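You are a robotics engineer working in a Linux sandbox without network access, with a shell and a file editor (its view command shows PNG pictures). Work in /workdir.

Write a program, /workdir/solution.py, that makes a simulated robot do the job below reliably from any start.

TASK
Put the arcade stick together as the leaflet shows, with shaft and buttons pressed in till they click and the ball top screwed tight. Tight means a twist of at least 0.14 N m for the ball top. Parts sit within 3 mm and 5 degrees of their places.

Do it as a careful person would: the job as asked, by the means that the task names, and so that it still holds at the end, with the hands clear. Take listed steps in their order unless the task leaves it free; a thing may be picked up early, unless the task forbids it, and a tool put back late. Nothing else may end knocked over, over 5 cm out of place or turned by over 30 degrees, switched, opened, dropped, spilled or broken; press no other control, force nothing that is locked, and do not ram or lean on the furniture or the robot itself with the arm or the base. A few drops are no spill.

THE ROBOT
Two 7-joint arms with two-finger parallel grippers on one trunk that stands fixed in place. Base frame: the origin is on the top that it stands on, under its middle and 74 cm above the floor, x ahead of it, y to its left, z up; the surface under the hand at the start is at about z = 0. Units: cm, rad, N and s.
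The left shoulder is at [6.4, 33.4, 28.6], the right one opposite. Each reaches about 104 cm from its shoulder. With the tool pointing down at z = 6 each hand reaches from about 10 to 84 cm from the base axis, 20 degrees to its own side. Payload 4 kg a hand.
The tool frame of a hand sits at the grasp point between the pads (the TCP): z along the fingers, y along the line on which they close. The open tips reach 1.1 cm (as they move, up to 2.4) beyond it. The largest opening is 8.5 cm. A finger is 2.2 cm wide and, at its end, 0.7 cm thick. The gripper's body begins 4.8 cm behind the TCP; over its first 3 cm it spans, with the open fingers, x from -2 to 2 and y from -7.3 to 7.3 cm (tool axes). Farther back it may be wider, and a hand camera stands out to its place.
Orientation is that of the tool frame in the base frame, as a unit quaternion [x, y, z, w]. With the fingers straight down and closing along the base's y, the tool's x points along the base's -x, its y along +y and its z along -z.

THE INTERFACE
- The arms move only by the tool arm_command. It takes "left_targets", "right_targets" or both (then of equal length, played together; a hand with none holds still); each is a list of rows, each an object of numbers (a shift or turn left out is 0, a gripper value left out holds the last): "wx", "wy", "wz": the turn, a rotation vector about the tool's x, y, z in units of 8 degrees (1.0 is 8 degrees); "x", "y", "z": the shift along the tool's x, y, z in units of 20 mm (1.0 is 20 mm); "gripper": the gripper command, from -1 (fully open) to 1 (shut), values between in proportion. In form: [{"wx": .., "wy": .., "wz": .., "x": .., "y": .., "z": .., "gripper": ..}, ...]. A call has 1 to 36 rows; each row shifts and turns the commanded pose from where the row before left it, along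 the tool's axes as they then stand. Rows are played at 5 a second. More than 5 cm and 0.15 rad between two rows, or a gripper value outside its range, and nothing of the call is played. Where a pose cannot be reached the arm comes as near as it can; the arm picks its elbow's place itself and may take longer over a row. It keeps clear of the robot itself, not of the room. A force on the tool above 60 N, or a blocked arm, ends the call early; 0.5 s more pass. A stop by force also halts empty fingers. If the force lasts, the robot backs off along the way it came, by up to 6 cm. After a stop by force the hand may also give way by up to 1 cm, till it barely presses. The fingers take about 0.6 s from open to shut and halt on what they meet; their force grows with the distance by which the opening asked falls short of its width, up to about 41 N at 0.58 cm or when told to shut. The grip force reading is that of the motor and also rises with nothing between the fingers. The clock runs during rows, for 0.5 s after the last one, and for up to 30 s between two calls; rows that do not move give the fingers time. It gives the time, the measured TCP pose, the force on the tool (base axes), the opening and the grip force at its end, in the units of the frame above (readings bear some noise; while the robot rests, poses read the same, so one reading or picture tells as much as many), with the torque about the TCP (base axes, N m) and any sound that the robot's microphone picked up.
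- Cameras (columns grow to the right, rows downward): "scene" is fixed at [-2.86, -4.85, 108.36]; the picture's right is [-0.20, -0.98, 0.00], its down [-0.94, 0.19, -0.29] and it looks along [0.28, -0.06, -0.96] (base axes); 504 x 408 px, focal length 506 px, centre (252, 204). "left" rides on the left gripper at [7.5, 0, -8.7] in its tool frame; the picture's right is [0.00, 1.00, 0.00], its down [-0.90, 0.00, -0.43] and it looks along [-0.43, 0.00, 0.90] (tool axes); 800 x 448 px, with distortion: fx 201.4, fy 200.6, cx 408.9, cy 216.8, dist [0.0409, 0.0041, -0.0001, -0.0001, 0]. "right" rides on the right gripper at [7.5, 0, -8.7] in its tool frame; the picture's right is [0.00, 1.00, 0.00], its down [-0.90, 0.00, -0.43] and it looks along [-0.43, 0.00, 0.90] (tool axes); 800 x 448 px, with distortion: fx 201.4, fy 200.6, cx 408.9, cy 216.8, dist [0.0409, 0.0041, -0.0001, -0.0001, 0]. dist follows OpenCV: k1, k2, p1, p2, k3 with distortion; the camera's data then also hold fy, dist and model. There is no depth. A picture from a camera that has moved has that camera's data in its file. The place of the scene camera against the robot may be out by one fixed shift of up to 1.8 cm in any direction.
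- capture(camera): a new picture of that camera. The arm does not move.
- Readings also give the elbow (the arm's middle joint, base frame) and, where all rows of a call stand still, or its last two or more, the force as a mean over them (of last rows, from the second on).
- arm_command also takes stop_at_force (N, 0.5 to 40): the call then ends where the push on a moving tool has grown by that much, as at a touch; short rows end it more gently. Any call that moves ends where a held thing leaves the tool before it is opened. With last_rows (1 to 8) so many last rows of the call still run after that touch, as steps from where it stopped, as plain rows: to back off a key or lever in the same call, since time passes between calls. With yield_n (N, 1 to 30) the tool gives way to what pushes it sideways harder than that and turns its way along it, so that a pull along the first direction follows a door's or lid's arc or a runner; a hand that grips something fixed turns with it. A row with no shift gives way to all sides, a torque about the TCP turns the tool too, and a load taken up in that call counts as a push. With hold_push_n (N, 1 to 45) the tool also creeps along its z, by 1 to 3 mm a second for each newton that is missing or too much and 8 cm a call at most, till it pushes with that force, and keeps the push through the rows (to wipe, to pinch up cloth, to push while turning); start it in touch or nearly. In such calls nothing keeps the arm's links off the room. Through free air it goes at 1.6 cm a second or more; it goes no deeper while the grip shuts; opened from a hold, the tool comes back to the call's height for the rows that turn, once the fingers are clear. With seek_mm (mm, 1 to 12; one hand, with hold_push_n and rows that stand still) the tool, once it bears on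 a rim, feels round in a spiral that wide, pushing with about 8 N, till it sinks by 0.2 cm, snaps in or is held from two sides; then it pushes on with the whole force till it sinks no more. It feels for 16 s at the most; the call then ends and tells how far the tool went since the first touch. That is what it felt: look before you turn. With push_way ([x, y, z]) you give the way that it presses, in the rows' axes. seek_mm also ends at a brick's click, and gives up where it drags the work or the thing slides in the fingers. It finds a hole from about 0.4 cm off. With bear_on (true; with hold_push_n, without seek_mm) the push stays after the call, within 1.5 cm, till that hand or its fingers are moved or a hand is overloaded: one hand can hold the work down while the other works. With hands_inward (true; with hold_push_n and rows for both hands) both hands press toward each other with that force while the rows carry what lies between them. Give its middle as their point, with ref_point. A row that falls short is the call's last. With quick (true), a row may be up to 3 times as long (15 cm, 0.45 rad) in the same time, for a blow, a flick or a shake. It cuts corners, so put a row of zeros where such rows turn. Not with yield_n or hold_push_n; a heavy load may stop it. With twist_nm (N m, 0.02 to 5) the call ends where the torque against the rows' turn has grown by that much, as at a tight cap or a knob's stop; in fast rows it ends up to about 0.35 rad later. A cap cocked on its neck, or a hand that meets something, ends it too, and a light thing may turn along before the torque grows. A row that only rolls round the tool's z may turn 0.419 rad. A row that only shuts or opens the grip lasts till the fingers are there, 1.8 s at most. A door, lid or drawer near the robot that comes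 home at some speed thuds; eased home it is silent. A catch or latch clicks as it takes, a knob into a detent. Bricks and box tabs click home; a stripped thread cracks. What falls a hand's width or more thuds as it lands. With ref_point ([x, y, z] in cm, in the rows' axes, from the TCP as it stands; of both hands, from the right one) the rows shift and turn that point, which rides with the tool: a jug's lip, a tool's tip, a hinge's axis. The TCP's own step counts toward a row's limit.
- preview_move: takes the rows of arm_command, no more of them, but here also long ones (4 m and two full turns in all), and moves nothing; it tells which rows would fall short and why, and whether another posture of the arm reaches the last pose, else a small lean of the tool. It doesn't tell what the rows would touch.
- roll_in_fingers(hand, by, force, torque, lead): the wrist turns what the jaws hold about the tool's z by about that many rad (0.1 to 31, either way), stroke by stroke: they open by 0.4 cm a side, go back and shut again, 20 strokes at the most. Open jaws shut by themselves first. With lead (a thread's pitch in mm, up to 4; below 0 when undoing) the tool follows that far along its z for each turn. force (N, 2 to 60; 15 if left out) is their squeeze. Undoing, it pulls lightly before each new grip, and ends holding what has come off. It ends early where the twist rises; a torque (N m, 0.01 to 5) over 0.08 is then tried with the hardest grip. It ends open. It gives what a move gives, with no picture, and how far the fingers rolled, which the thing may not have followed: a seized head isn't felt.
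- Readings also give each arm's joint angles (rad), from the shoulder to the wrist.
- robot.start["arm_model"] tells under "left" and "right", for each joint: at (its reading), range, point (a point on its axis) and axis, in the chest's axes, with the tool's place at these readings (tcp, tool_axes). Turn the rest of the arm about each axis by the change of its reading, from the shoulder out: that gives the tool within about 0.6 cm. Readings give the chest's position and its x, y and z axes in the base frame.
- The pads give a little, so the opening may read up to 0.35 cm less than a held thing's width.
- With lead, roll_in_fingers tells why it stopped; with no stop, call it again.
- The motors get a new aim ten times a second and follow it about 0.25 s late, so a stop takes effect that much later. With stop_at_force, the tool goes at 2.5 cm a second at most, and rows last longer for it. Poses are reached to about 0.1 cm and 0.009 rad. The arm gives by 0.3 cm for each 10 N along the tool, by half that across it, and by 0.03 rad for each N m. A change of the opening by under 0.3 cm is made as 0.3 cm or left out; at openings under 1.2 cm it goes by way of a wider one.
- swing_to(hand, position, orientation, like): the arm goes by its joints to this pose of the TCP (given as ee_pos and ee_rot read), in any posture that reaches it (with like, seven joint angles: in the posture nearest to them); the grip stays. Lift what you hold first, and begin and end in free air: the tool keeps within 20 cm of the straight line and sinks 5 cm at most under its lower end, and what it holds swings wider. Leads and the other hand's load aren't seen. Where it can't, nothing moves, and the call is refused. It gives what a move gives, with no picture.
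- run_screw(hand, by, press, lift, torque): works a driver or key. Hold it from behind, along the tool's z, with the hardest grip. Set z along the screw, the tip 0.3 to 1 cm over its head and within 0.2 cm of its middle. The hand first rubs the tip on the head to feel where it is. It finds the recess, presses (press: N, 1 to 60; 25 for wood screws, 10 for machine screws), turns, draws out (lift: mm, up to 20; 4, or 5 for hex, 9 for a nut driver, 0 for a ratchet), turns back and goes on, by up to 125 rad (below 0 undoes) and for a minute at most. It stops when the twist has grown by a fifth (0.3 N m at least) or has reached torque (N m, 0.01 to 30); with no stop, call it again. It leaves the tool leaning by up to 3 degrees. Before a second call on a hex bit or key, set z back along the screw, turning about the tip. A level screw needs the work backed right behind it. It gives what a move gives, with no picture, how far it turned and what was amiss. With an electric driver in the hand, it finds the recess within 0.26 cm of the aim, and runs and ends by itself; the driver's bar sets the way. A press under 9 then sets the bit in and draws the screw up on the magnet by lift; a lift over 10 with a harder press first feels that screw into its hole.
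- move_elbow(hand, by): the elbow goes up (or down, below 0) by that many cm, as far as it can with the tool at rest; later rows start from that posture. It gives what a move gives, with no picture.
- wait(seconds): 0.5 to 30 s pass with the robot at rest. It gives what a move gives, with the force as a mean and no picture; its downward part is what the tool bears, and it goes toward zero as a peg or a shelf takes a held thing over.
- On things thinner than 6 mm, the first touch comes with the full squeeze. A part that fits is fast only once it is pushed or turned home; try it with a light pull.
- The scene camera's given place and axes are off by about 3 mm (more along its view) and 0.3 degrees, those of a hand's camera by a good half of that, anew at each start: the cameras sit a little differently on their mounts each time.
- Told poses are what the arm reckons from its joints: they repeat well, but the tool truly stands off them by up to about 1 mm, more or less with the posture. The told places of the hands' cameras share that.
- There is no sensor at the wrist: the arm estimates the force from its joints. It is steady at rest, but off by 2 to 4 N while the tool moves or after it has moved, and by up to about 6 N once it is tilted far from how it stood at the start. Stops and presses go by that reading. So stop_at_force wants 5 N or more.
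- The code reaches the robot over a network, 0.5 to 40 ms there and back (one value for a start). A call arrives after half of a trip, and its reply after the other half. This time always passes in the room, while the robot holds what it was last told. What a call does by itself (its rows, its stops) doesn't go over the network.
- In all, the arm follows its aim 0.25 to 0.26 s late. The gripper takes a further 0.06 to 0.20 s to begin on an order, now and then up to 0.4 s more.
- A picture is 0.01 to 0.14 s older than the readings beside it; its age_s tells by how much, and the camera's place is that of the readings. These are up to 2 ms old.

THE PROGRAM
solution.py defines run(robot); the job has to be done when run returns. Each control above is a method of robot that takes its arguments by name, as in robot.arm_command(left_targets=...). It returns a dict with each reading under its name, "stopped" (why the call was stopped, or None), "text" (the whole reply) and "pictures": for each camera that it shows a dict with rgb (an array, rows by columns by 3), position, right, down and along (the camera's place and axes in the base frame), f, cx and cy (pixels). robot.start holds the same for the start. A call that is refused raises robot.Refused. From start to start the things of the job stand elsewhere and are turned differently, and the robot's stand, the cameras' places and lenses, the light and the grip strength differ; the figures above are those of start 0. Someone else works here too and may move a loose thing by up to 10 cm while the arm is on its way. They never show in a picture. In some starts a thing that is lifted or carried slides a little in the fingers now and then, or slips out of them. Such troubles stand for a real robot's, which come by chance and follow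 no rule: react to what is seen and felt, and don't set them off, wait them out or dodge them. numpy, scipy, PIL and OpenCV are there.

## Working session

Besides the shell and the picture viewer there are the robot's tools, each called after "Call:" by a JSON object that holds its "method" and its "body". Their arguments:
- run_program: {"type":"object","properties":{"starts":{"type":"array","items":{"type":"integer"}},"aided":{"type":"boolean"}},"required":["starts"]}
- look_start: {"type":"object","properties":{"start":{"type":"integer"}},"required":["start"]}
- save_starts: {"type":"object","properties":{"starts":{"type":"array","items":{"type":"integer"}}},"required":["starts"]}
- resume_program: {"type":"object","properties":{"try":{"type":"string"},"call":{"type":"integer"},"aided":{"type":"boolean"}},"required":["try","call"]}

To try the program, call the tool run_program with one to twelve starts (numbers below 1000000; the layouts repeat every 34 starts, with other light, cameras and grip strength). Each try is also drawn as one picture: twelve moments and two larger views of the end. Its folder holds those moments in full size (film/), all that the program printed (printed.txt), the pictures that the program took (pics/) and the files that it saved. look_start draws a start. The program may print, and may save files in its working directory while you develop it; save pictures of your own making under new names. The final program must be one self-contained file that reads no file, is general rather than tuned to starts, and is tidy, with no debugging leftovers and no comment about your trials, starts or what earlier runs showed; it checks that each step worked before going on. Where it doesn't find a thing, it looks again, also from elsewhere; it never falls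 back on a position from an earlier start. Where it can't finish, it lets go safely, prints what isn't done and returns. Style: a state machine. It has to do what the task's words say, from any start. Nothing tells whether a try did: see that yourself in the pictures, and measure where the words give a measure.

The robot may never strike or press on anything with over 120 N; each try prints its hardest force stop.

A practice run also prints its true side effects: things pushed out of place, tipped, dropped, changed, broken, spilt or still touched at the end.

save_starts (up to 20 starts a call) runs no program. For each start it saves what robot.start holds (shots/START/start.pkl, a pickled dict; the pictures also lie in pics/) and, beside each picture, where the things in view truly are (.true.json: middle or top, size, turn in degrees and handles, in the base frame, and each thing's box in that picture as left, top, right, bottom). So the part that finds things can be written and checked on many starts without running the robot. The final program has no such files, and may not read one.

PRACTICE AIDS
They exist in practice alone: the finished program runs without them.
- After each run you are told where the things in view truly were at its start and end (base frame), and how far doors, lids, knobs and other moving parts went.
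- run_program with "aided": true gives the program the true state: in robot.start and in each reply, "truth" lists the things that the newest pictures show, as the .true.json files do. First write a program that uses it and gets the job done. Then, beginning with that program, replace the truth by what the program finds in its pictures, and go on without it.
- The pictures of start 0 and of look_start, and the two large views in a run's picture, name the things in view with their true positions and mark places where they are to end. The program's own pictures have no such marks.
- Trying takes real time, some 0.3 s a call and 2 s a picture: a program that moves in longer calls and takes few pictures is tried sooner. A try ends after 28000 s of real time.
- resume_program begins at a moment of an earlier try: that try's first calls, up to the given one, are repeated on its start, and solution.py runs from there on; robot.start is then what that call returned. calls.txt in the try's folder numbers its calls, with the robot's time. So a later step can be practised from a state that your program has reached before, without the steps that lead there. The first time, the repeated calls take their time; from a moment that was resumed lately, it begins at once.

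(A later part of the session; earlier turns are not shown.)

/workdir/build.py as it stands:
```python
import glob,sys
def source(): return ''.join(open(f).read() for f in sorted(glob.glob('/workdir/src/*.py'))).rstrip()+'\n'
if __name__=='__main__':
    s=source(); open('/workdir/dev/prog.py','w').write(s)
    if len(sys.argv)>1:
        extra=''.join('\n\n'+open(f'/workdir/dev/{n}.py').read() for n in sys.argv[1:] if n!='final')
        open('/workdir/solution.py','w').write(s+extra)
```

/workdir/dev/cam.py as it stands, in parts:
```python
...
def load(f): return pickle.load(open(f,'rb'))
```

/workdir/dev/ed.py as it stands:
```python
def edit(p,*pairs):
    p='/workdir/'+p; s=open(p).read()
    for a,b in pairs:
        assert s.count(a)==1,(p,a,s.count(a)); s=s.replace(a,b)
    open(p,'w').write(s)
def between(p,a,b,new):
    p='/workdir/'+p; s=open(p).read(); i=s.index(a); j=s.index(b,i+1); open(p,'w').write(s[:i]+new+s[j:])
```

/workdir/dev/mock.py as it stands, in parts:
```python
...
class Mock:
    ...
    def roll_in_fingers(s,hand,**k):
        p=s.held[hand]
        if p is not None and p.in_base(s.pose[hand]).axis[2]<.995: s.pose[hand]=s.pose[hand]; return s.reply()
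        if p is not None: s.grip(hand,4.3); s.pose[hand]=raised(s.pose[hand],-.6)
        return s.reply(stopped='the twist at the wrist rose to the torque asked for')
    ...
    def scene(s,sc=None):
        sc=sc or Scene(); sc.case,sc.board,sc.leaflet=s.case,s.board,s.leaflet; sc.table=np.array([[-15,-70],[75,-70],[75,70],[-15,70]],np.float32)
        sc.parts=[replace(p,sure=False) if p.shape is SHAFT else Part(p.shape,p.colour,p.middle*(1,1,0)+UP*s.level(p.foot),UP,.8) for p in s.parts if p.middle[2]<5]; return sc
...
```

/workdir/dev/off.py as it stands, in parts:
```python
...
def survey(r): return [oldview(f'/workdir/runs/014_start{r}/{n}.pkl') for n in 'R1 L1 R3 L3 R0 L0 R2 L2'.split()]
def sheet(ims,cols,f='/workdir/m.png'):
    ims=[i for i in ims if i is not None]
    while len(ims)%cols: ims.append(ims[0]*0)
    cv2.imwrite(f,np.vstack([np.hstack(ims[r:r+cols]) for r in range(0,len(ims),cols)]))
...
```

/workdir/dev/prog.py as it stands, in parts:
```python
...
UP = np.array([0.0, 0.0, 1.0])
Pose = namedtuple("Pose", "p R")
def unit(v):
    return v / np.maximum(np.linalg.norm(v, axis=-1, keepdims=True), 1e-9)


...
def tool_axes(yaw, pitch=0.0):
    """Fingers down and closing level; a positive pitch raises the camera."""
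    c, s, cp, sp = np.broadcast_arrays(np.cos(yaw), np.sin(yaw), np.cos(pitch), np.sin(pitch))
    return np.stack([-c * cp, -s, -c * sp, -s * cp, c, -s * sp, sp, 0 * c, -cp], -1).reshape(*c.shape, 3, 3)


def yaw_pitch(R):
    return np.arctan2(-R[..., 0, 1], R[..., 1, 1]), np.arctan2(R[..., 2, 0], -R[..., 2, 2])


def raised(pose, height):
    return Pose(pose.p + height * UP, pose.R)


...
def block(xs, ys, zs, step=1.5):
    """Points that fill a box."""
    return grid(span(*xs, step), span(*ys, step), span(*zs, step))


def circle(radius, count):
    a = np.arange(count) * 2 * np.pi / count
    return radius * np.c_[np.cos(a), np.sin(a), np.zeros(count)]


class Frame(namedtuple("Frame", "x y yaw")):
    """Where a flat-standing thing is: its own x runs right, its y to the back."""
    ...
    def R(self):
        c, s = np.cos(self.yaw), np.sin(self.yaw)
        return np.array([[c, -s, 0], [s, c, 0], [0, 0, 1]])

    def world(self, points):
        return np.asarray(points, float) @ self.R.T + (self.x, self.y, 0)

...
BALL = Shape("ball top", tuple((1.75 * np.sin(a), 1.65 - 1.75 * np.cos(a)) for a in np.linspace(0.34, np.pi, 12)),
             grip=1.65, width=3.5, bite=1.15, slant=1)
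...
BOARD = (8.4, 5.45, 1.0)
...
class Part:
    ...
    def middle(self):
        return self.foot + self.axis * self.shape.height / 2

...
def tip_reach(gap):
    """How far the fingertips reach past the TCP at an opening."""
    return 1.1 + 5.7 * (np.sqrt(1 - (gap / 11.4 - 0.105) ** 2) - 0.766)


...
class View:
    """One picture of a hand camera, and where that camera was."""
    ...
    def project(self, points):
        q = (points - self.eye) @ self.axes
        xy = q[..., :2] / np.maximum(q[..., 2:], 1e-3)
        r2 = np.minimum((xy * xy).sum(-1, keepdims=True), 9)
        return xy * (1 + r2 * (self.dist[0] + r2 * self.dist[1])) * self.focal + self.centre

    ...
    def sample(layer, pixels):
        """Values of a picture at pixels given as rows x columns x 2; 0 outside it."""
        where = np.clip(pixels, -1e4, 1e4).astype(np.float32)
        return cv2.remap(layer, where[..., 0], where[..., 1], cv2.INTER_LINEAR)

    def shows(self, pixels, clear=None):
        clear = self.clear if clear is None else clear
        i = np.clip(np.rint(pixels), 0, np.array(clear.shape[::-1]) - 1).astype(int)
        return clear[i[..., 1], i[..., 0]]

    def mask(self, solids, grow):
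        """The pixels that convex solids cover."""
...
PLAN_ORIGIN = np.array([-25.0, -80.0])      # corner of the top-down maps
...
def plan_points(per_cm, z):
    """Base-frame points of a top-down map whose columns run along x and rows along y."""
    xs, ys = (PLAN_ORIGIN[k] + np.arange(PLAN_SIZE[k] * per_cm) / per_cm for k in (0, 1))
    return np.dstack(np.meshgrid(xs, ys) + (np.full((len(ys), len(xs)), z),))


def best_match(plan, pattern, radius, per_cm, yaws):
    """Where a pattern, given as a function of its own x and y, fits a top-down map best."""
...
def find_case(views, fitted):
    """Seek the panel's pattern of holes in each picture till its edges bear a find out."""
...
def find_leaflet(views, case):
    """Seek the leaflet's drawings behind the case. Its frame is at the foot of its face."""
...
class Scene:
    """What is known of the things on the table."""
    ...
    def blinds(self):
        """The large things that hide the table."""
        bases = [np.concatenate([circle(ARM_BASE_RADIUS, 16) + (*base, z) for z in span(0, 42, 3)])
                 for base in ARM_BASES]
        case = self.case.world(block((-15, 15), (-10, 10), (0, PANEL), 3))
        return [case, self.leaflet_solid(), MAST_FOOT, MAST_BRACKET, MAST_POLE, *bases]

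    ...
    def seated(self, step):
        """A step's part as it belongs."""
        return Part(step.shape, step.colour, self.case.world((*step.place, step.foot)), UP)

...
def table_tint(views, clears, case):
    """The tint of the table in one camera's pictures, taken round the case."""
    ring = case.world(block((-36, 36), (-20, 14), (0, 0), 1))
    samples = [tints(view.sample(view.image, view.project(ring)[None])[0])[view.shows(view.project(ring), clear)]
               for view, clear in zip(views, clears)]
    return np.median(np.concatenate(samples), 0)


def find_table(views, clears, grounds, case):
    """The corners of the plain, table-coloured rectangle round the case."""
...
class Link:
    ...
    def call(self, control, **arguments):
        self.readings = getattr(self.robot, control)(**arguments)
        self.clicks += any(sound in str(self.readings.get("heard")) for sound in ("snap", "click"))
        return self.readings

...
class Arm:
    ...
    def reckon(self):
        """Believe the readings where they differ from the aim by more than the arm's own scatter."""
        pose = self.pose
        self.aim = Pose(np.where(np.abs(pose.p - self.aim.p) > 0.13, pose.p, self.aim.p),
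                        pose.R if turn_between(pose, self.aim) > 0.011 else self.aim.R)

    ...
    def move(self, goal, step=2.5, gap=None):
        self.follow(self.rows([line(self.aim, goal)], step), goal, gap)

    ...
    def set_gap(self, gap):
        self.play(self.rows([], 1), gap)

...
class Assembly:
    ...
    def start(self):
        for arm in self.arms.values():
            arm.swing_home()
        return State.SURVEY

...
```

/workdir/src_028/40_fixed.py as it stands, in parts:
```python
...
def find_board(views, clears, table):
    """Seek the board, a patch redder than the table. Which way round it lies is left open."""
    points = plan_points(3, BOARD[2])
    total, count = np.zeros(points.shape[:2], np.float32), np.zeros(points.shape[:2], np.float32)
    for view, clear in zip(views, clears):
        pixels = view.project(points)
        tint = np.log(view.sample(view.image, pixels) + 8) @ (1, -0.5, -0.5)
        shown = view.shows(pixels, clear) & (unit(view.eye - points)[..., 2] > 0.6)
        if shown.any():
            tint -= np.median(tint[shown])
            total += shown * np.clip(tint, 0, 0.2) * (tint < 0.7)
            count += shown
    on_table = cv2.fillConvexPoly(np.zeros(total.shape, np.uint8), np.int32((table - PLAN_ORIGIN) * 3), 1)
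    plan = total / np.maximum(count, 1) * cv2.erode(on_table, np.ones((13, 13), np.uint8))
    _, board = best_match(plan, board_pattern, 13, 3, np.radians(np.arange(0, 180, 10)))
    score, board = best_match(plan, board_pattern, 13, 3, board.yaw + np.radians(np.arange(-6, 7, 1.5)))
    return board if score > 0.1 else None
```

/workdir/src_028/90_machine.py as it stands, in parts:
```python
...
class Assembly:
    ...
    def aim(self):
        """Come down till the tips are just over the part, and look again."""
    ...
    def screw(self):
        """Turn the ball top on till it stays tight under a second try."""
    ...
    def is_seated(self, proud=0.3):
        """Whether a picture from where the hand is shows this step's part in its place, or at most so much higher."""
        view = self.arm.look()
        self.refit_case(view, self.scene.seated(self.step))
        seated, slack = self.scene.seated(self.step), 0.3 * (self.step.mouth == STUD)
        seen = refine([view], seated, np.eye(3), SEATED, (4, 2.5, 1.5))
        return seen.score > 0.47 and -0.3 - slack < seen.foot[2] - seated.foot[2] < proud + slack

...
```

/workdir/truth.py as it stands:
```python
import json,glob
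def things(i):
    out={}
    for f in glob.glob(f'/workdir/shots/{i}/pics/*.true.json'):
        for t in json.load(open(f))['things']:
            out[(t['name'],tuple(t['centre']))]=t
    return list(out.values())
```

View /workdir/runs/028_start121/film.png

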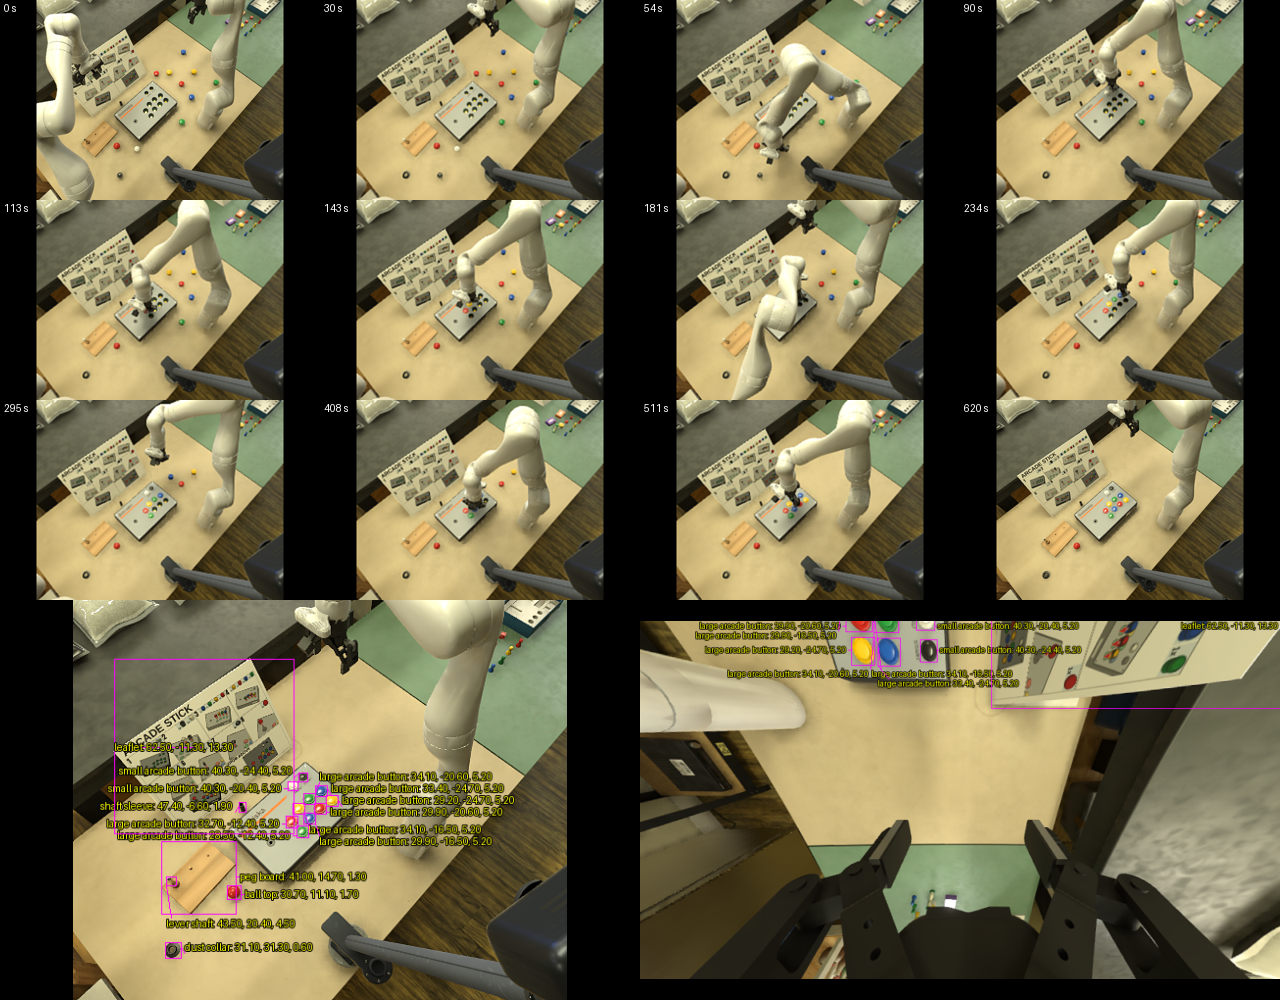

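```bash
cd /workdir; cat runs/028_start121/pics/008_left.json; echo; cat dev/off.py; ls dev; ls runs | sed 's/_start.*//' | sort | uniq -c | tr '\n' ' '
```

```text
{"position": [46.91, 34.55, 42.74], "right": [-1.0, -0.0022, -0.0021], "down": [-0.0029, 0.9038, 0.4278], "along": [0.001, 0.4278, -0.9038], "f": 201.4, "cx": 408.9, "cy": 216.8, "fy": 200.6, "dist": [0.0409, 0.0041, -0.0001, -0.0001, 0], "model": "radial", "age_s": 0.02}
import sys,pickle,glob,time,numpy as np,cv2
sys.path[:0]=['/workdir','/workdir/dev']
import build; open('/workdir/dev/prog.py','w').write(build.source())
import prog as P
from prog import *
import truth as _t
def things(r):
    out={(t['name'],tuple(t['centre'])):t for t in _t.things(r)}
    for f in glob.glob(f'/workdir/runs/014_start{r}/*.pkl'):
        for t in pickle.load(open(f,'rb'))['truth']:
            if not any(k[0]==t['name'] and np.linalg.norm(np.subtract(k[1],t['centre']))<1 for k in out): out[(t['name'],tuple(t['centre']))]=t
    for f in sorted(glob.glob(f'/workdir/runs/*_start*/meta.pkl')):
        if int(f.split('start')[1].split('/')[0])%34!=r or int(f.split('/')[-2][:3]) in SKIP: continue
        for m in pickle.load(open(f,'rb'))[0][:8]:
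            for t in (m['truth'] or ()) if m['state']=='SURVEY' and m['fitted']==0 else ():
                if not any(k[0]==t['name'] and np.linalg.norm(np.subtract(k[1],t['centre']))<1 for k in out): out[(t['name'],tuple(t['centre']))]=t
    return list(out.values())
SKIP=()
np.set_printoptions(precision=2,suppress=True,linewidth=170)
def pose_of(st,h): return Pose(np.array(st[h+'_ee_pos'],float),Rotation.from_quat(st[h+'_ee_rot']).as_matrix())
def oldview(f,h=None):
    d=pickle.load(open(f,'rb')); st=d['state']
    if h is None: h='left' if f.split('/')[-1][0] in 'Ll' else 'right'
    v=View(d,pose_of(st,h),st[h+'_finger_gap'],np.zeros(6)); v.truth=d.get('truth'); v.rgb=d['rgb']; return v
SURV=(1,2,4,7,13,14,17,19,22,23,24,31)
def survey(r): return [oldview(f'/workdir/runs/014_start{r}/{n}.pkl') for n in 'R1 L1 R3 L3 R0 L0 R2 L2'.split()]
def sheet(ims,cols,f='/workdir/m.png'):
    ims=[i for i in ims if i is not None]
    while len(ims)%cols: ims.append(ims[0]*0)
    cv2.imwrite(f,np.vstack([np.hstack(ims[r:r+cols]) for r in range(0,len(ims),cols)]))
def overlay(v,part,half=None,size=440,text=''):
    uv=v.project(part.middle); half=half or max(14,1.25*max(part.shape.radius*1.25,part.shape.height*.55)*v.scale(part.middle)); sc=size/2/half
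    M=np.array([[sc,0,size/2-sc*uv[0]],[0,sc,size/2-sc*uv[1]]])
    im=cv2.warpAffine(np.ascontiguousarray(v.rgb[:,:,::-1]),M,(size,size),flags=cv2.INTER_CUBIC)
    if im.mean()<70: im=np.uint8(255*(im/255.)**.6)
    p,t,w=outline(part.shape,part.foot,part.axis,v.eye); px=v.project(p)
    for q,ww,sh in zip(px*sc+M[:,2],w,v.shows(px)): cv2.circle(im,(int(round(q[0])),int(round(q[1]))),1,(0,0,255) if not sh else (255,0,255) if ww==1 else (255,255,0),-1)
    cv2.putText(im,text,(2,12),0,.42,(255,0,255)); return im
SH={s.name:s for s in (LARGE,SMALL,SHAFT,SLEEVE,COLLAR,BALL)}
def unpk(t): return None if t is None else Part(SH.get(t[0],LARGE),*t[1:])
_metas={}
def metas(run):
    if run not in _metas: _metas[run]=pickle.load(open(f'/workdir/runs/{run}/meta.pkl','rb'))
    return _metas[run][0]
def mview(run,m):
    fs=sorted((f for f in glob.glob(f'/workdir/runs/{run}/pics/*.png') if '/000_' not in f),key=lambda f:int(f.split('/')[-1].split('_')[0])); ms=metas(run); assert len(fs)==len(ms),(len(fs),len(ms))
    f=fs[[x['n'] for x in ms].index(m['n'])]; assert m['hand'] in f
    rgb=cv2.imread(f)[:,:,::-1].copy()
    v=View(dict(m['cam'],rgb=rgb),Pose(*m['tool']),m['gap'],m['mount']); v.rgb=rgb; v.truth=m['truth']; v.m=m; return v
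def crop(v,point,half_cm=2.6,size=440,text='',gamma=1):
    uv=v.project(np.asarray(point,float)); half=half_cm*v.scale(np.asarray(point,float)); sc=size/2/half
    M=np.array([[sc,0,size/2-sc*uv[0]],[0,sc,size/2-sc*uv[1]]])
    im=cv2.warpAffine(np.ascontiguousarray(v.rgb[:,:,::-1]),M,(size,size),flags=cv2.INTER_CUBIC)
    if gamma!=1: im=np.uint8(255*(im/255.)**gamma)
    cv2.putText(im,text,(2,12),0,.42,(255,0,255)); return im
ball.pkl
calib.py
cam.py
case.npy
crop.py
e1.py
e2.py
e20.py
e21.py
e22.py
e23.py
e3.py
e4.py
e_tidy.py
ed.py
ev.sh
ev2.sh
exp1.py
g44.pkl
kin.py
lg.sh
lib0.py
lib1.py
ll.sh
mock.py
mont.py
mount0.pkl
off.py
prog.py
rectcase.py
rectleaf.py
red.pkl
red2.pkl
shaft.pkl
shaft2.pkl
side.py
slides.py
t1.py
t10.py
t11.py
t12.py
t13.py
t14.py
t15.py
t16.py
t17.py
t18.py
t19.py
t2.py
t20.py
t21.py
t22.py
t23.py
t24.py
t25.py
t26.py
t27.py
t28.py
t29.py
t3.py
t30.py
t31.py
t32.py
t33.py
t34.py
t35.py
t36.py
t37.py
t38.py
t39.py
t4.py
t40.py
t41.py
t42.py
t43.py
t44.py
t45.py
t46.py
t47.py
t48.py
t49.py
t5.py
t50.py
t51.py
t52.py
t53.py
t54.py
t6.py
t7.py
t8.py
t9.py
truthlib.py
v1.py
wrap.py
      1 003       1 004       1 005       1 006       1 007       2 008       1 009       1 010       1 011       1 012       1 013      12 014       1 015       1 016       2 017      12 018      12 019       1 020       6 021      12 022       8 023       8 024      12 025      12 026      12 027      12 028       1 029 
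```

```bash
cd /workdir/dev; cat >> off.py <<'EOF'
import json,os
_CAM=np.array([[0,1,0],[-.9038,0,-.4278],[-.4278,0,.9038]]).T
def picview(f,gap=8.5,mount=None):
    c=json.load(open(f[:-4]+'.json')); rgb=cv2.imread(f)[:,:,::-1].copy()
    A=np.array([c[k] for k in ('right','down','along')]).T; R=Rotation.from_matrix(A@_CAM.T).as_matrix(); p=np.array(c['position'])-R@np.array([7.5,0,-8.7])
    v=View(dict(c,rgb=rgb),Pose(p,R),gap,np.zeros(6) if mount is None else mount); v.rgb=rgb; v.f=f; return v
def pics(run): return sorted((f for f in glob.glob(f'/workdir/runs/{run}/pics/*.png') if '/000_' not in f),key=lambda f:int(f.split('/')[-1].split('_')[0]))
def first_survey(run,k=0):
    fs=pics(run)[k:k+8]; return [[picview(f) for f in fs if h in f.split('/')[-1]] for h in ('left','right')]
EOF
cat > t55.py <<'EOF'
from off import *
run=sys.argv[1]
bm=P.best_match
def spy(plan,pattern,*a):
    r=bm(plan,pattern,*a)
    if pattern is P.board_pattern: print('board',r); spy.plan=plan
    return r
P.best_match=spy
vs=first_survey(run); sc=Scene(); g=sc.survey(vs); print(g,sc.board,sc.table,[ (p.colour,p.shape.name,p.middle.round(),round(p.score,2)) for p in sc.parts])
a=cv2.cvtColor(np.uint8(np.clip(spy.plan*1200,0,255)),cv2.COLOR_GRAY2BGR)
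pts=plan_points(3,1.0)
ims=[a]+[np.uint8(v.sample(v.image,v.project(pts)))[:,:,::-1] for v in vs[0][:2]]
sheet(ims,3)
EOF
python t55.py 028_start121
```

```text
board (0.0987786054611206, Frame(x=np.float64(40.66666666666667), y=np.float64(14.666666666666671), yaw=np.float64(1.5707963267948966)))
board (0.10004128515720367, Frame(x=np.float64(40.66666666666667), y=np.float64(14.666666666666671), yaw=np.float64(1.6493361431346414)))
[array([0.05, 0.37, 5.4 ], dtype=float32), array([0.14, 0.39, 5.1 ], dtype=float32)] Frame(x=np.float64(40.66666666666667), y=np.float64(14.666666666666671), yaw=np.float64(4.790928796724435)) [[ -5.5 -73.5]
 [ 74.  -73.5]
 [ 74.   46. ]
 [ -5.5  46. ]] [('red', 'ball top', array([ 47., -35.,   2.]), np.float64(2.06)), ('black', 'dust collar', array([31., 31.,  1.]), np.float64(2.9)), ('red', 'ball top', array([31., 11.,  2.]), np.float64(1.88)), ('red', 'ball top', array([ 31., -41.,   2.]), np.float64(2.32)), ('green', 'large button', array([ 15., -23.,   1.]), np.float64(2.12)), ('black', 'small button', array([18., 20.,  1.]), np.float64(1.68)), ('blue', 'large button', array([ 21., -38.,   1.]), np.float64(2.23)), ('yellow', 'large button', array([ 42., -42.,   1.]), np.float64(1.93)), ('white', 'small button', array([22.,  5.,  1.]), np.float64(2.38)), ('black', 'sleeve', array([47., -7.,  2.]), np.float64(1.51)), ('yellow', 'large button', array([ 31., -53.,   1.]), np.float64(1.74)), ('green', 'large button', array([ 17., -56.,   1.]), np.float64(1.52)), ('blue', 'large button', array([ 46., -60.,   1.]), np.float64(1.49)), ('metal', 'shaft', array([43., 20.,  4.]), np.float64(0.44))]
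```

View /workdir/m.png

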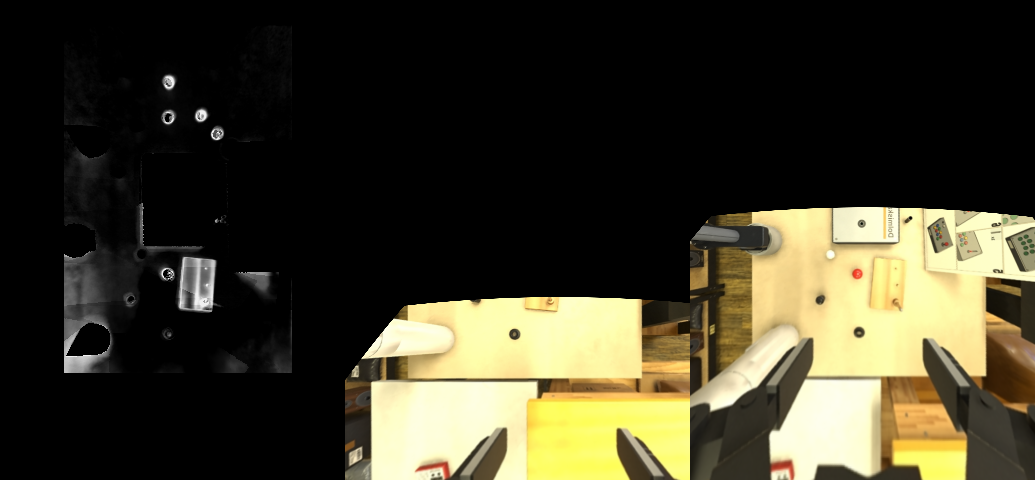

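```bash
cd /workdir/dev; cat > t56.py <<'EOF'
from off import *
runs=sorted(os.path.basename(d) for d in glob.glob('/workdir/runs/02[2-8]_start*'))
seen=set(); out={}
for run in runs[::-1]:
    s=int(run.split('start')[1])
    if s in seen or len(pics(run))<8: continue
    vs=first_survey(run)
    if len(vs[0])!=4: print(run,'odd'); continue
    seen.add(s); every=vs[0]+vs[1]; sc=Scene()
    sc.case=find_case(every,[]); sc.leaflet=find_leaflet(every,sc.case)
    clears=[[v.clear&~v.mask(sc.blinds(),2) for v in some] for some in vs]
    t=[table_tint(some,c,sc.case) for some,c in zip(vs,clears)]
    sc.table=find_table(every,sum(clears,[]),[g for g in t for _ in range(4)],sc.case)
    ring=sc.case.world(block((-36,36),(-20,14),(0,0),1))
    rgb=[np.median(np.concatenate([v.sample(v.image,v.project(ring)[None])[0][v.shows(v.project(ring),c)] for v,c in zip(some,cl)]),0) for some,cl in zip(vs,clears)]
    out[run]=dict(case=tuple(sc.case),leaflet=tuple(sc.leaflet),table=sc.table,ground=t,rgb=rgb)
    print(run[:3],s,rgb[0].round(),rgb[1].round(),flush=True)
pickle.dump(out,open('surv.pkl','wb'))
EOF
time python t56.py | sort -k3 | awk '{printf "%s | ", $0} NR%3==0{print ""}' | tr -s ' '
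```

```text
026 61 [145. 129. 88.] [180. 170. 113.] | 025 62 [146. 148. 109.] [201. 178. 125.] | 024 32 [162. 138. 95.] [191. 171. 119.] | 
028 120 [162. 151. 106.] [220. 201. 141.] | 024 33 [164. 140. 94.] [162. 139. 94.] | 027 107 [164. 146. 100.] [215. 186. 131.] | 
028 118 [164. 152. 110.] [180. 158. 112.] | 027 105 [166. 153. 109.] [168. 147. 104.] | 024 30 [167. 143. 97.] [184. 161. 111.] | 
027 111 [167. 146. 95.] [171. 152. 102.] | 025 58 [167. 152. 109.] [183. 169. 122.] | 022 4 [170. 149. 97.] [202. 190. 134.] | 
027 103 [171. 150. 100.] [155. 142. 98.] | 026 75 [172. 145. 97.] [192. 171. 117.] | 026 60 [172. 149. 101.] [199. 173. 122.] | 
028 122 [172. 150. 104.] [179. 162. 117.] | 027 113 [173. 146. 95.] [183. 157. 109.] | 023 24 [173. 152. 99.] [171. 153. 106.] | 
022 17 [177. 164. 112.] [209. 189. 131.] | 026 101 [178. 153. 102.] [164. 144. 99.] | 023 27 [178. 158. 106.] [194. 167. 110.] | 
028 125 [179. 150. 97.] [192. 173. 123.] | 022 7 [179. 167. 123.] [220. 198. 145.] | 027 104 [180. 156. 103.] [211. 178. 118.] | 
026 97 [180. 160. 106.] [171. 153. 107.] | 027 102 [181. 149. 96.] [200. 178. 124.] | 028 119 [181. 168. 116.] [185. 174. 123.] | 
028 123 [182. 161. 112.] [188. 168. 120.] | 026 96 [183. 155. 103.] [208. 187. 131.] | 023 26 [185. 156. 107.] [139. 125. 89.] | 
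026 98 [185. 168. 114.] [177. 161. 111.] | 022 3 [185. 172. 117.] [187. 160. 104.] | 024 20 [186. 159. 104.] [205. 184. 127.] | 
026 100 [186. 166. 116.] [211. 186. 130.] | 023 21 [187. 163. 108.] [193. 164. 114.] | 028 115 [187. 168. 116.] [220. 196. 137.] | 
025 41 [188. 167. 114.] [216. 200. 141.] | 025 64 [190. 161. 109.] [189. 170. 119.] | 022 15 [191. 164. 108.] [204. 184. 127.] | 
024 31 [191. 165. 114.] [174. 154. 111.] | 023 25 [192. 158. 103.] [185. 159. 107.] | 022 16 [192. 171. 121.] [179. 159. 112.] | 
027 110 [193. 170. 113.] [206. 174. 114.] | 025 56 [196. 168. 105.] [170. 161. 115.] | 025 65 [196. 172. 118.] [173. 151. 105.] | 
028 114 [196. 175. 118.] [179. 161. 110.] | 025 67 [199. 175. 119.] [211. 192. 141.] | 023 22 [200. 162. 101.] [210. 179. 122.] | 
027 106 [201. 174. 113.] [204. 183. 133.] | 026 99 [201. 182. 126.] [210. 197. 142.] | 027 109 [202. 167. 107.] [169. 150. 100.] | 
022 18 [202. 176. 119.] [189. 170. 117.] | 022 23 [203. 178. 119.] [187. 165. 115.] | 026 53 [208. 179. 120.] [230. 206. 149.] | 
025 63 [212. 180. 123.] [221. 196. 140.] | 022 2 [213. 179. 115.] [222. 188. 125.] | 028 124 [213. 181. 117.] [193. 175. 121.] | 
024 28 [213. 183. 129.] [188. 171. 126.] | 025 47 [213. 190. 125.] [213. 193. 131.] | 025 57 [216. 185. 120.] [209. 179. 123.] | 
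026 59 [216. 186. 124.] [196. 174. 119.] | 022 14 [218. 182. 120.] [211. 179. 120.] | 022 12 [218. 191. 125.] [195. 185. 131.] | 
024 29 [220. 201. 139.] [221. 196. 137.] | 025 66 [221. 194. 137.] [220. 186. 128.] | 027 112 [222. 193. 130.] [193. 173. 124.] | 
028 117 [224. 195. 132.] [224. 204. 145.] | 026 54 [226. 195. 133.] [198. 176. 124.] | 027 108 [226. 204. 137.] [201. 181. 123.] | 
028 116 [228. 195. 134.] [179. 163. 117.] | 022 13 [232. 192. 128.] [211. 184. 127.] | 024 19 [236. 204. 130.] [212. 184. 124.] | 
025 55 [238. 214. 148.] [215. 190. 131.] | 028 121 [255. 242. 159.] [199. 171. 113.] | 
real	2m23.633s
user	2m18.338s
sys	0m3.952s
```

```bash
cd /workdir/dev; cat > t57.py <<'EOF'
from off import *
S=pickle.load(open('surv.pkl','rb'))
def plan_for(views,clears,table,w,cap):
    points = plan_points(3, BOARD[2])
    total, count = np.zeros(points.shape[:2], np.float32), np.zeros(points.shape[:2], np.float32)
    for view, clear in zip(views, clears):
        pixels = view.project(points)
        tint = np.log(view.sample(view.image, pixels) + 8) @ w
        shown = view.shows(pixels, clear) & (unit(view.eye - points)[..., 2] > 0.6)
        if shown.any():
            tint -= np.median(tint[shown])
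            total += shown * np.clip(tint, 0, cap) * (tint < 0.7)
            count += shown
    on_table = cv2.fillConvexPoly(np.zeros(total.shape, np.uint8), np.int32((table - PLAN_ORIGIN) * 3), 1)
    return total / np.maximum(count, 1) * cv2.erode(on_table, np.ones((13, 13), np.uint8))
def two(plan):
    s,b=best_match(plan, board_pattern, 13, 3, np.radians(np.arange(0, 180, 10)))
    x,y=np.int32((np.array(b[:2])-PLAN_ORIGIN)*3).tolist(); p=plan.copy(); cv2.circle(p,(x,y),33,0,-1)
    return s,best_match(p, board_pattern, 13, 3, np.radians(np.arange(0, 180, 20)))[0],np.array(b[:2])
res=[]
for run,d in list(S.items())[int(sys.argv[1])::2]:
    vs=first_survey(run); every=vs[0]+vs[1]; sc=Scene(); sc.case=Frame(*d['case']); sc.leaflet=Frame(*d['leaflet'])
    clears=[v.clear&~v.mask(sc.blinds(),2) for v in every]; row=[]; ref=None
    for hot in (0,1):
        if hot:
            for some,rgb in zip(vs,d['rgb']):
                for v in some: v.image=np.minimum(v.image*258/rgb[1],255).astype(np.float32)
        for w in ((1,-.5,-.5),(1,0,-1),(.7,.3,-1)):
            s,f,b=two(plan_for(every,clears,d['table'],w,0.2)); ref=b if ref is None else ref
            row+=[s,f,np.linalg.norm(b-ref)]
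    res.append(row)
pickle.dump(res,open(f'/tmp/b{sys.argv[1]}.pkl','wb'))
EOF
(python t57.py 0 & python t57.py 1; wait); python - <<'EOF'
import pickle,numpy as np
np.set_printoptions(precision=3,suppress=True,linewidth=170)
r=np.array(pickle.load(open('/tmp/b0.pkl','rb'))+pickle.load(open('/tmp/b1.pkl','rb'))).reshape(-1,6,3)
for k in range(6): print(k,'score min/med',np.sort(r[:,k,0])[:3],np.median(r[:,k,0]).round(3),'false max',np.sort(r[:,k,1])[-3:],'err',np.sort(r[:,k,2])[-4:])
EOF
```

```text
0 score min/med [0.099 0.125 0.134] 0.155 false max [0.065 0.065 0.068] err [0. 0. 0. 0.]
1 score min/med [0.124 0.127 0.129] 0.166 false max [0.071 0.075 0.078] err [0.333 0.333 0.333 0.471]
2 score min/med [0.131 0.133 0.135] 0.163 false max [0.069 0.073 0.076] err [0.333 0.333 0.333 0.471]
3 score min/med [0.06  0.062 0.062] 0.08 false max [0.084 0.086 0.089] err [88.399 89.554 91.285 91.797]
4 score min/med [0.08  0.082 0.087] 0.109 false max [0.104 0.108 0.115] err [86.287 87.591 88.399 91.285]
5 score min/med [0.086 0.091 0.091] 0.114 false max [0.097 0.097 0.107] err [ 0.471  0.471  0.471 88.399]
```

```bash
cd /workdir/dev; cat > e_b.py <<'EOF'
from ed import edit
edit('src/40_fixed.py',
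("@ (1, -0.5, -0.5)","@ (0.7, 0.3, -1)"),
("return board if score > 0.1 else None","return board if score > 0.08 else None"),
("a patch redder than the table","a patch more orange than the table"))
EOF
python e_b.py; cd ..; cat > solution.py <<'EOF'
import numpy as np
from scipy.spatial.transform import Rotation
def run(robot):
    hand = "left" if robot.start["left_finger_gap"] < 4 and robot.start["left_ee_pos"][2] < 20 else "right"
    def show(r, tag):
        R = Rotation.from_quat(r[hand+"_ee_rot"]).as_matrix()
        print(tag, r["clock"], r[hand+"_ee_pos"], round(float(np.degrees(np.arctan2(-R[0,1], R[1,1])))), r[hand+"_contact_force"], r[hand+"_finger_gap"], np.round(r[hand+"_joint angles"],1), r.get("fingers rolled"), r.get("strokes"), r["stopped"])
    show(robot.start, "start")
    for by in (3, 3, 3, 3, 6, 6, 1.5, 1.5):
        r = robot.roll_in_fingers(hand=hand, by=by, force=20, torque=0.35, lead=1.0)
        show(r, by)
    print(list(r.keys()))
EOF
```

```text
(no output)
```

Call:
{"method": "resume_program", "body": {"try": "028_start114", "call": 344}}

```text
start 114: the program ran to its end; ended at 622 s after 8 calls; force stops 0; side effects: none; picture: runs/030_start114/film.png
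truly, at the start (base frame, cm): shaft sleeve middle [25.2, 17.1, 1.9], turned -133.0 degrees; dust collar middle [41.4, 20.0, 1.6], turned -58.0 degrees; large arcade button middle [36.7, -40.2, 1.4], turned -161.0 degrees; large arcade button middle [48.8, -50.6, 1.4], turned -52.0 degrees; large arcade button middle [47.1, -40.8, 1.4], turned -150.0 degrees; large arcade button middle [28.2, -39.4, 1.4], turned 116.0 degrees; large arcade button middle [29.5, -32.9, 1.4], turned -18.0 degrees; large arcade button middle [36.0, -55.7, 1.4], turned 109.0 degrees; large arcade button middle [16.2, -48.4, 1.4], turned -148.0 degrees; large arcade button middle [35.5, -29.6, 1.4], turned 107.0 degrees; small arcade button middle [47.2, 2.8, 1.4], turned -123.0 degrees; small arcade button middle [20.4, 18.7, 1.4], turned -170.0 degrees; lever shaft middle [51.4, 26.6, 4.5], turned 69.0 degrees; ball top middle [31.7, 19.8, 1.7], turned -126.0 degrees; leaflet middle [62.4, -14.5, 13.3], turned -91.0 degrees; arcade stick case middle [33.5, -8.6, 2.9], turned -90.0 degrees
truly, at the end (base frame, cm): shaft sleeve middle [32.3, 0.6, 7.7], turned -145.0 degrees; dust collar middle [32.3, 0.5, 6.4], turned -59.0 degrees; large arcade button middle [29.9, -15.6, 5.2], turned -115.0 degrees; large arcade button middle [34.1, -11.5, 5.2], turned 56.0 degrees; large arcade button middle [34.1, -15.6, 5.2], turned -101.0 degrees; large arcade button middle [33.4, -19.7, 5.2], turned 161.0 degrees; large arcade button middle [28.5, -7.4, 5.2], turned -26.0 degrees; large arcade button middle [29.9, -11.5, 5.2], turned -172.0 degrees; large arcade button middle [32.7, -7.4, 5.2], turned -40.0 degrees; large arcade button middle [29.2, -19.7, 5.2], turned -133.0 degrees;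 small arcade button middle [40.3, -15.4, 5.2], turned -94.0 degrees; small arcade button middle [40.3, -19.4, 5.2], turned 117.0 degrees; ball top middle [32.3, 0.6, 11.6], turned -15.0 degrees; arcade stick case middle [33.5, -8.6, 2.9], turned -90.0 degrees; peg board middle [46.6, 22.6, 1.3], turned -111.0 degrees; leaflet middle [62.4, -14.5, 13.3], turned -91.0 degrees
start 447.5 [32.5, 0.55, 13.3] -159 [-0.7, 0.3, -1.9] 3.4 [ 1.   0.5  0.1  1.8 -0.   0.8 -0.5] None None None
3 456.3 [32.46, 0.56, 13.32] 30 [0.3, 0.1, -1.7] 4.92 [ 1.4  0.6  0.8  1.9 -0.5  0.9 -3. ] 3.002 2 None
3 481.3 [32.47, 0.61, 13.51] 37 [0.4, 0.0, -0.7] 4.92 [ 1.5  0.6  0.9  1.9 -0.6  1.  -2.8] 3.002 3 None
3 506.3 [32.46, 0.61, 13.69] 46 [0.8, -1.5, -1.1] 4.92 [ 1.5  0.6  0.9  1.9 -0.6  1.  -2.7] 3.002 3 None
3 530.3 [32.45, 0.62, 13.86] 53 [0.2, 0.4, -1.9] 4.96 [ 1.5  0.6  0.9  1.9 -0.6  1.  -2.5] 3.002 3 None
6 562.3 [32.45, 0.57, 14.1] 69 [0.7, -1.3, -0.5] 5.08 [ 1.4  0.6  0.8  1.9 -0.5  0.9 -2.4] 6.004 3 None
6 594.4 [32.42, 0.5, 14.37] 85 [0.5, 0.7, -1.5] 4.76 [ 1.3  0.5  0.6  1.8 -0.4  0.9 -2.2] 6.004 3 None
1.5 608.4 [32.44, 0.63, 14.43] 59 [0.8, 0.5, -1.0] 4.52 [ 1.4  0.5  0.7  1.8 -0.4  0.9 -2.6] 1.501 2 None
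1.5 622.4 [32.43, 0.64, 14.53] 33 [1.2, -2.7, -1.4] 4.4 [ 1.5  0.6  1.   1.9 -0.6  1.  -2.9] 1.501 2 None
['stopped', 'text', 'clock', 'left_ee_pos', 'left_ee_rot', 'left_contact_force', 'left_mean force', 'left_wrist_torque', 'left_finger_gap', 'left_gripper_force', 'left_joint angles', 'left_elbow', 'right_ee_pos', 'right_ee_rot', 'right_contact_force', 'right_mean force', 'right_wrist_torque', 'right_finger_gap', 'right_gripper_force', 'right_joint angles', 'right_elbow', 'chest position', 'chest axes', 'fingers rolled', 'strokes', 'pictures']
```

```bash
cd /workdir/dev; cat > e_c.py <<'EOF'
from ed import between
between('src/90_machine.py','    def screw(self):','        if tight < 2 and self.is_seated():','''    def screw(self):
        """Turn the ball top on till it stays tight under a second try."""
        arm, tight = self.arm, 0
        arm.load = None
        centred = self.scene.seated(self.step).pivot + (tip_reach(BALL.width) - BALL.bite) * UP
        for _ in range(18):
            reply = self.link.call("roll_in_fingers", hand=arm.hand, by=6.2, force=20, torque=0.35, lead=1.0)
            tight = tight + 1 if "torque" in str(reply["stopped"]) else 0
            arm.reckon()
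            arm.set_gap(5.3)
            if tight == 2:
                break
            arm.move(Pose(centred, tool_axes(yaw_pitch(arm.aim.R)[0])), 0.5)    # the hand creeps with each stroke
        arm.move(raised(arm.aim, 4))
''')
EOF
python e_c.py
cat > t58.py <<'EOF'
from off import *
S=pickle.load(open('surv.pkl','rb'))
def regain(v,g,noise=0):
    im=np.minimum(v.rgb*g+np.random.default_rng(0).normal(0,noise,v.rgb.shape),255).clip(0)
    v.image=cv2.GaussianBlur(np.float32(im),(0,0),0.7); v.level=cv2.GaussianBlur(v.image.mean(2),(0,0),4)+25
def do(vs):
    sc=Scene(); g=sc.survey(vs); return sc if g is not None else None
for run,d in list(S.items())[int(sys.argv[1])::2][:int(sys.argv[2])]:
    vs=first_survey(run); a=do(vs); msg='%s n%d'%(run,len(a.parts))
    for name,target,noise in (('hot',248,0),('dim',105,3)):
        for some,rgb in zip(vs,d['rgb']):
            for v in some: regain(v,target/rgb[1],noise)
        b=do(vs)
        if b is None: msg+=' %s NONE'%name; continue
        def miss(a,b): return [(p.colour[:3]+p.shape.name[:3],round(float(p.score),1)) for p in a.parts if not any(q.colour==p.colour and np.linalg.norm((p.middle-q.middle)[:2])<1.5 for q in b.parts)]
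        area=lambda s: cv2.contourArea(s.table)
        msg+=' | %s lost%s extra%s tab%.2f'%(name,miss(a,b),miss(b,a),area(b)/area(a))
        if np.linalg.norm(np.subtract(a.leaflet[:2],b.leaflet[:2]))>1: msg+=' LEAF'
    print(msg.replace('lost[] extra[] ','ok '),flush=True)
EOF
(python t58.py 0 20 > /tmp/h0.txt & python t58.py 1 20 > /tmp/h1.txt; wait); cat /tmp/h0.txt /tmp/h1.txt
```

```text
028_start125 n14 | hot lost[('bladus', 2.1), ('blasma', 1.9), ('redbal', 1.9), ('blasle', 2.0), ('redbal', 1.4), ('yellar', 1.3), ('whisma', 1.7), ('metsha', 0.4)] extra[] tab0.48 | dim ok tab1.00
028_start123 n14 | hot ok tab0.99 | dim ok tab1.00
028_start121 n14 | hot ok tab0.99 | dim ok tab1.00
028_start119 n14 | hot ok tab1.00 | dim ok tab1.00
028_start117 n14 | hot ok tab0.89 | dim ok tab1.00
028_start115 n14 | hot ok tab0.73 | dim ok tab1.00
027_start113 n14 | hot lost[('bladus', 2.5), ('blular', 2.4), ('whisma', 1.3), ('blasle', 2.6), ('blasma', 2.2), ('redbal', 1.7), ('redbal', 2.2), ('metsha', 0.4)] extra[] tab0.41 | dim ok tab0.99
027_start111 n14 | hot lost[('redbal', 1.4), ('bladus', 2.3), ('blasle', 1.3), ('redbal', 1.3), ('yellar', 2.3), ('grelar', 1.3), ('metsha', 0.4)] extra[] tab0.42 | dim ok tab1.00
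027_start109 n14 | hot lost[('whisma', 1.5), ('redlar', 1.4), ('redlar', 2.3), ('bladus', 1.2), ('grelar', 1.8), ('blasle', 1.2), ('yellar', 2.3), ('redbal', 2.2), ('blular', 2.5), ('grelar', 1.2), ('blular', 2.2), ('blasma', 1.3), ('yellar', 1.2), ('metsha', 0.4)] extra[] tab0.13 | dim lost[] extra[('blasle', 0.4)] tab1.00
027_start107 n14 | hot ok tab0.99 | dim ok tab0.99
027_start105 n14 | hot lost[('bladus', 1.7), ('redlar', 2.2), ('grelar', 2.3), ('redlar', 2.0), ('grelar', 2.8), ('blular', 1.4), ('blular', 2.3), ('yellar', 2.3), ('yellar', 1.1)] extra[] tab0.47 | dim ok tab1.00
027_start103 n14 | hot lost[('bladus', 2.5), ('redbal', 1.5), ('blasle', 1.8), ('blasma', 1.5), ('metsha', 0.4)] extra[] tab0.70 | dim ok tab1.00
026_start99 n15 | hot lost[('blasle', 0.9)] extra[] tab0.99 | dim lost[('blasle', 0.9)] extra[('blasle', 0.4)] tab1.00
026_start97 n14 | hot lost[('redlar', 2.7), ('redlar', 2.3), ('grelar', 2.4), ('blular', 2.7), ('blular', 2.3), ('yellar', 1.7)] extra[] tab0.59 | dim ok tab1.00
026_start75 n14 | hot lost[('blasle', 1.3), ('whisma', 1.4), ('redlar', 1.3), ('bladus', 1.2), ('grelar', 1.8), ('redlar', 2.3), ('redbal', 2.1), ('yellar', 2.2), ('blular', 2.5), ('grelar', 1.1), ('blular', 2.2), ('blasma', 1.5), ('yellar', 1.1), ('metsha', 0.4)] extra[] tab0.08 | dim ok tab1.00
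026_start60 n14 | hot lost[('blasma', 2.3), ('bladus', 2.4), ('grelar', 2.2), ('redbal', 2.4), ('redlar', 2.0), ('blular', 1.3), ('redbal', 2.5), ('yellar', 2.0), ('blular', 2.0), ('yellar', 2.3), ('whisma', 1.4), ('metsha', 0.4)] extra[] tab0.15 | dim ok tab1.00
026_start54 n14 | hot lost[('grelar', 1.4), ('yellar', 1.4), ('redbal', 2.3), ('yellar', 1.8)] extra[('blasle', 0.6)] tab0.52 | dim ok tab1.00
026_start101 n14 | hot lost[('redlar', 2.3), ('grelar', 1.4), ('redbal', 2.3), ('blular', 2.2), ('grelar', 1.8), ('yellar', 1.2), ('blular', 1.8), ('yellar', 1.7), ('metsha', 0.4)] extra[('metsha', 0.3)] tab0.53 | dim ok tab1.00
025_start67 n14 | hot ok tab0.81 | dim ok tab1.00
025_start65 n14 | hot lost[('blasle', 2.7), ('bladus', 2.6), ('redbal', 2.4), ('yellar', 2.4), ('redbal', 1.4), ('grelar', 2.5), ('blular', 2.3), ('redlar', 1.9), ('yellar', 1.7), ('blular', 1.7), ('blasma', 2.4), ('whisma', 1.0), ('grelar', 0.7), ('metsha', 0.4)] extra[] tab0.09 | dim ok tab1.00
028_start124 n14 | hot lost[('grelar', 2.5), ('blasle', 2.0), ('blular', 2.6), ('grelar', 2.5), ('redbal', 1.2), ('blasma', 1.5), ('yellar', 2.0), ('redlar', 1.1), ('blular', 1.1), ('metsha', 0.4)] extra[] tab0.19 | dim ok tab1.00
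028_start122 n14 | hot lost[('yellar', 1.9)] extra[] tab0.76 | dim ok tab1.00
028_start120 n14 | hot ok tab0.99 | dim ok tab1.00
028_start118 n14 | hot lost[('bladus', 2.4), ('blular', 1.2), ('whisma', 2.3), ('redlar', 1.3), ('blasle', 1.2), ('metsha', 0.4)] extra[] tab0.57 | dim ok tab1.00
028_start116 n14 | hot ok tab0.98 | dim ok tab1.00
028_start114 n14 | hot lost[('blular', 1.9), ('redlar', 1.8)] extra[] tab0.70 | dim ok tab1.00
027_start112 n14 | hot lost[('bladus', 1.5), ('blasle', 1.4), ('blasma', 2.0), ('whisma', 1.8), ('metsha', 0.4)] extra[] tab0.56 | dim ok tab1.00
027_start110 n14 | hot lost[('blasma', 2.5), ('bladus', 2.3), ('blular', 1.6), ('redbal', 2.7), ('whisma', 2.1), ('metsha', 0.4)] extra[] tab0.49 | dim ok tab1.00
027_start108 n14 | hot ok tab1.00 | dim ok tab1.00
027_start106 n14 | hot lost[('bladus', 2.3), ('grelar', 2.4), ('redbal', 1.4), ('redlar', 1.4), ('blular', 2.6), ('redbal', 1.4), ('yellar', 2.3), ('blular', 1.7), ('yellar', 1.8), ('grelar', 1.1), ('whisma', 1.8), ('blasma', 0.8), ('metsha', 0.4)] extra[('metsha', 0.2)] tab0.16 | dim ok tab1.00
027_start104 n14 | hot lost[('grelar', 2.4), ('redbal', 2.5), ('redbal', 2.4), ('blular', 1.7), ('yellar', 2.6), ('blasma', 1.1), ('grelar', 1.2)] extra[] tab0.50 | dim ok tab1.00
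027_start102 n14 | hot ok tab0.86 | dim ok tab1.00
026_start98 n14 | hot lost[] extra[('blasle', 0.5)] tab0.99 | dim ok tab0.99
026_start96 n14 | hot lost[('bladus', 1.4)] extra[] tab0.78 | dim lost[('whisma', 0.4)] extra[] tab1.01
026_start61 n14 | hot lost[('whisma', 1.2), ('metsha', 0.4)] extra[] tab0.73 | dim ok tab1.00
026_start59 n14 | hot lost[('blasma', 2.5), ('bladus', 2.7), ('redbal', 1.1), ('whisma', 1.8), ('metsha', 0.4)] extra[] tab0.53 | dim ok tab1.00
026_start53 n14 | hot lost[('bladus', 2.8), ('redbal', 1.8), ('blasma', 1.6), ('grelar', 2.0), ('metsha', 0.5)] extra[] tab0.52 | dim ok tab1.00
026_start100 n14 | hot lost[('blasma', 2.0), ('bladus', 2.2), ('grelar', 1.5), ('metsha', 0.4)] extra[] tab0.58 | dim ok tab1.00
025_start66 n14 | hot lost[('blasma', 2.1), ('bladus', 2.3), ('redbal', 1.5), ('grelar', 2.0), ('blular', 2.3), ('whisma', 1.3), ('blular', 2.2), ('redbal', 1.4), ('yellar', 1.4), ('metsha', 0.4)] extra[] tab0.22 | dim ok tab1.00
025_start64 n14 | hot lost[('blasle', 1.6), ('redbal', 2.6), ('blular', 2.5), ('yellar', 1.3), ('grelar', 2.2), ('blasma', 1.7), ('whisma', 1.2), ('metsha', 0.4)] extra[] tab0.51 | dim ok tab1.00
```

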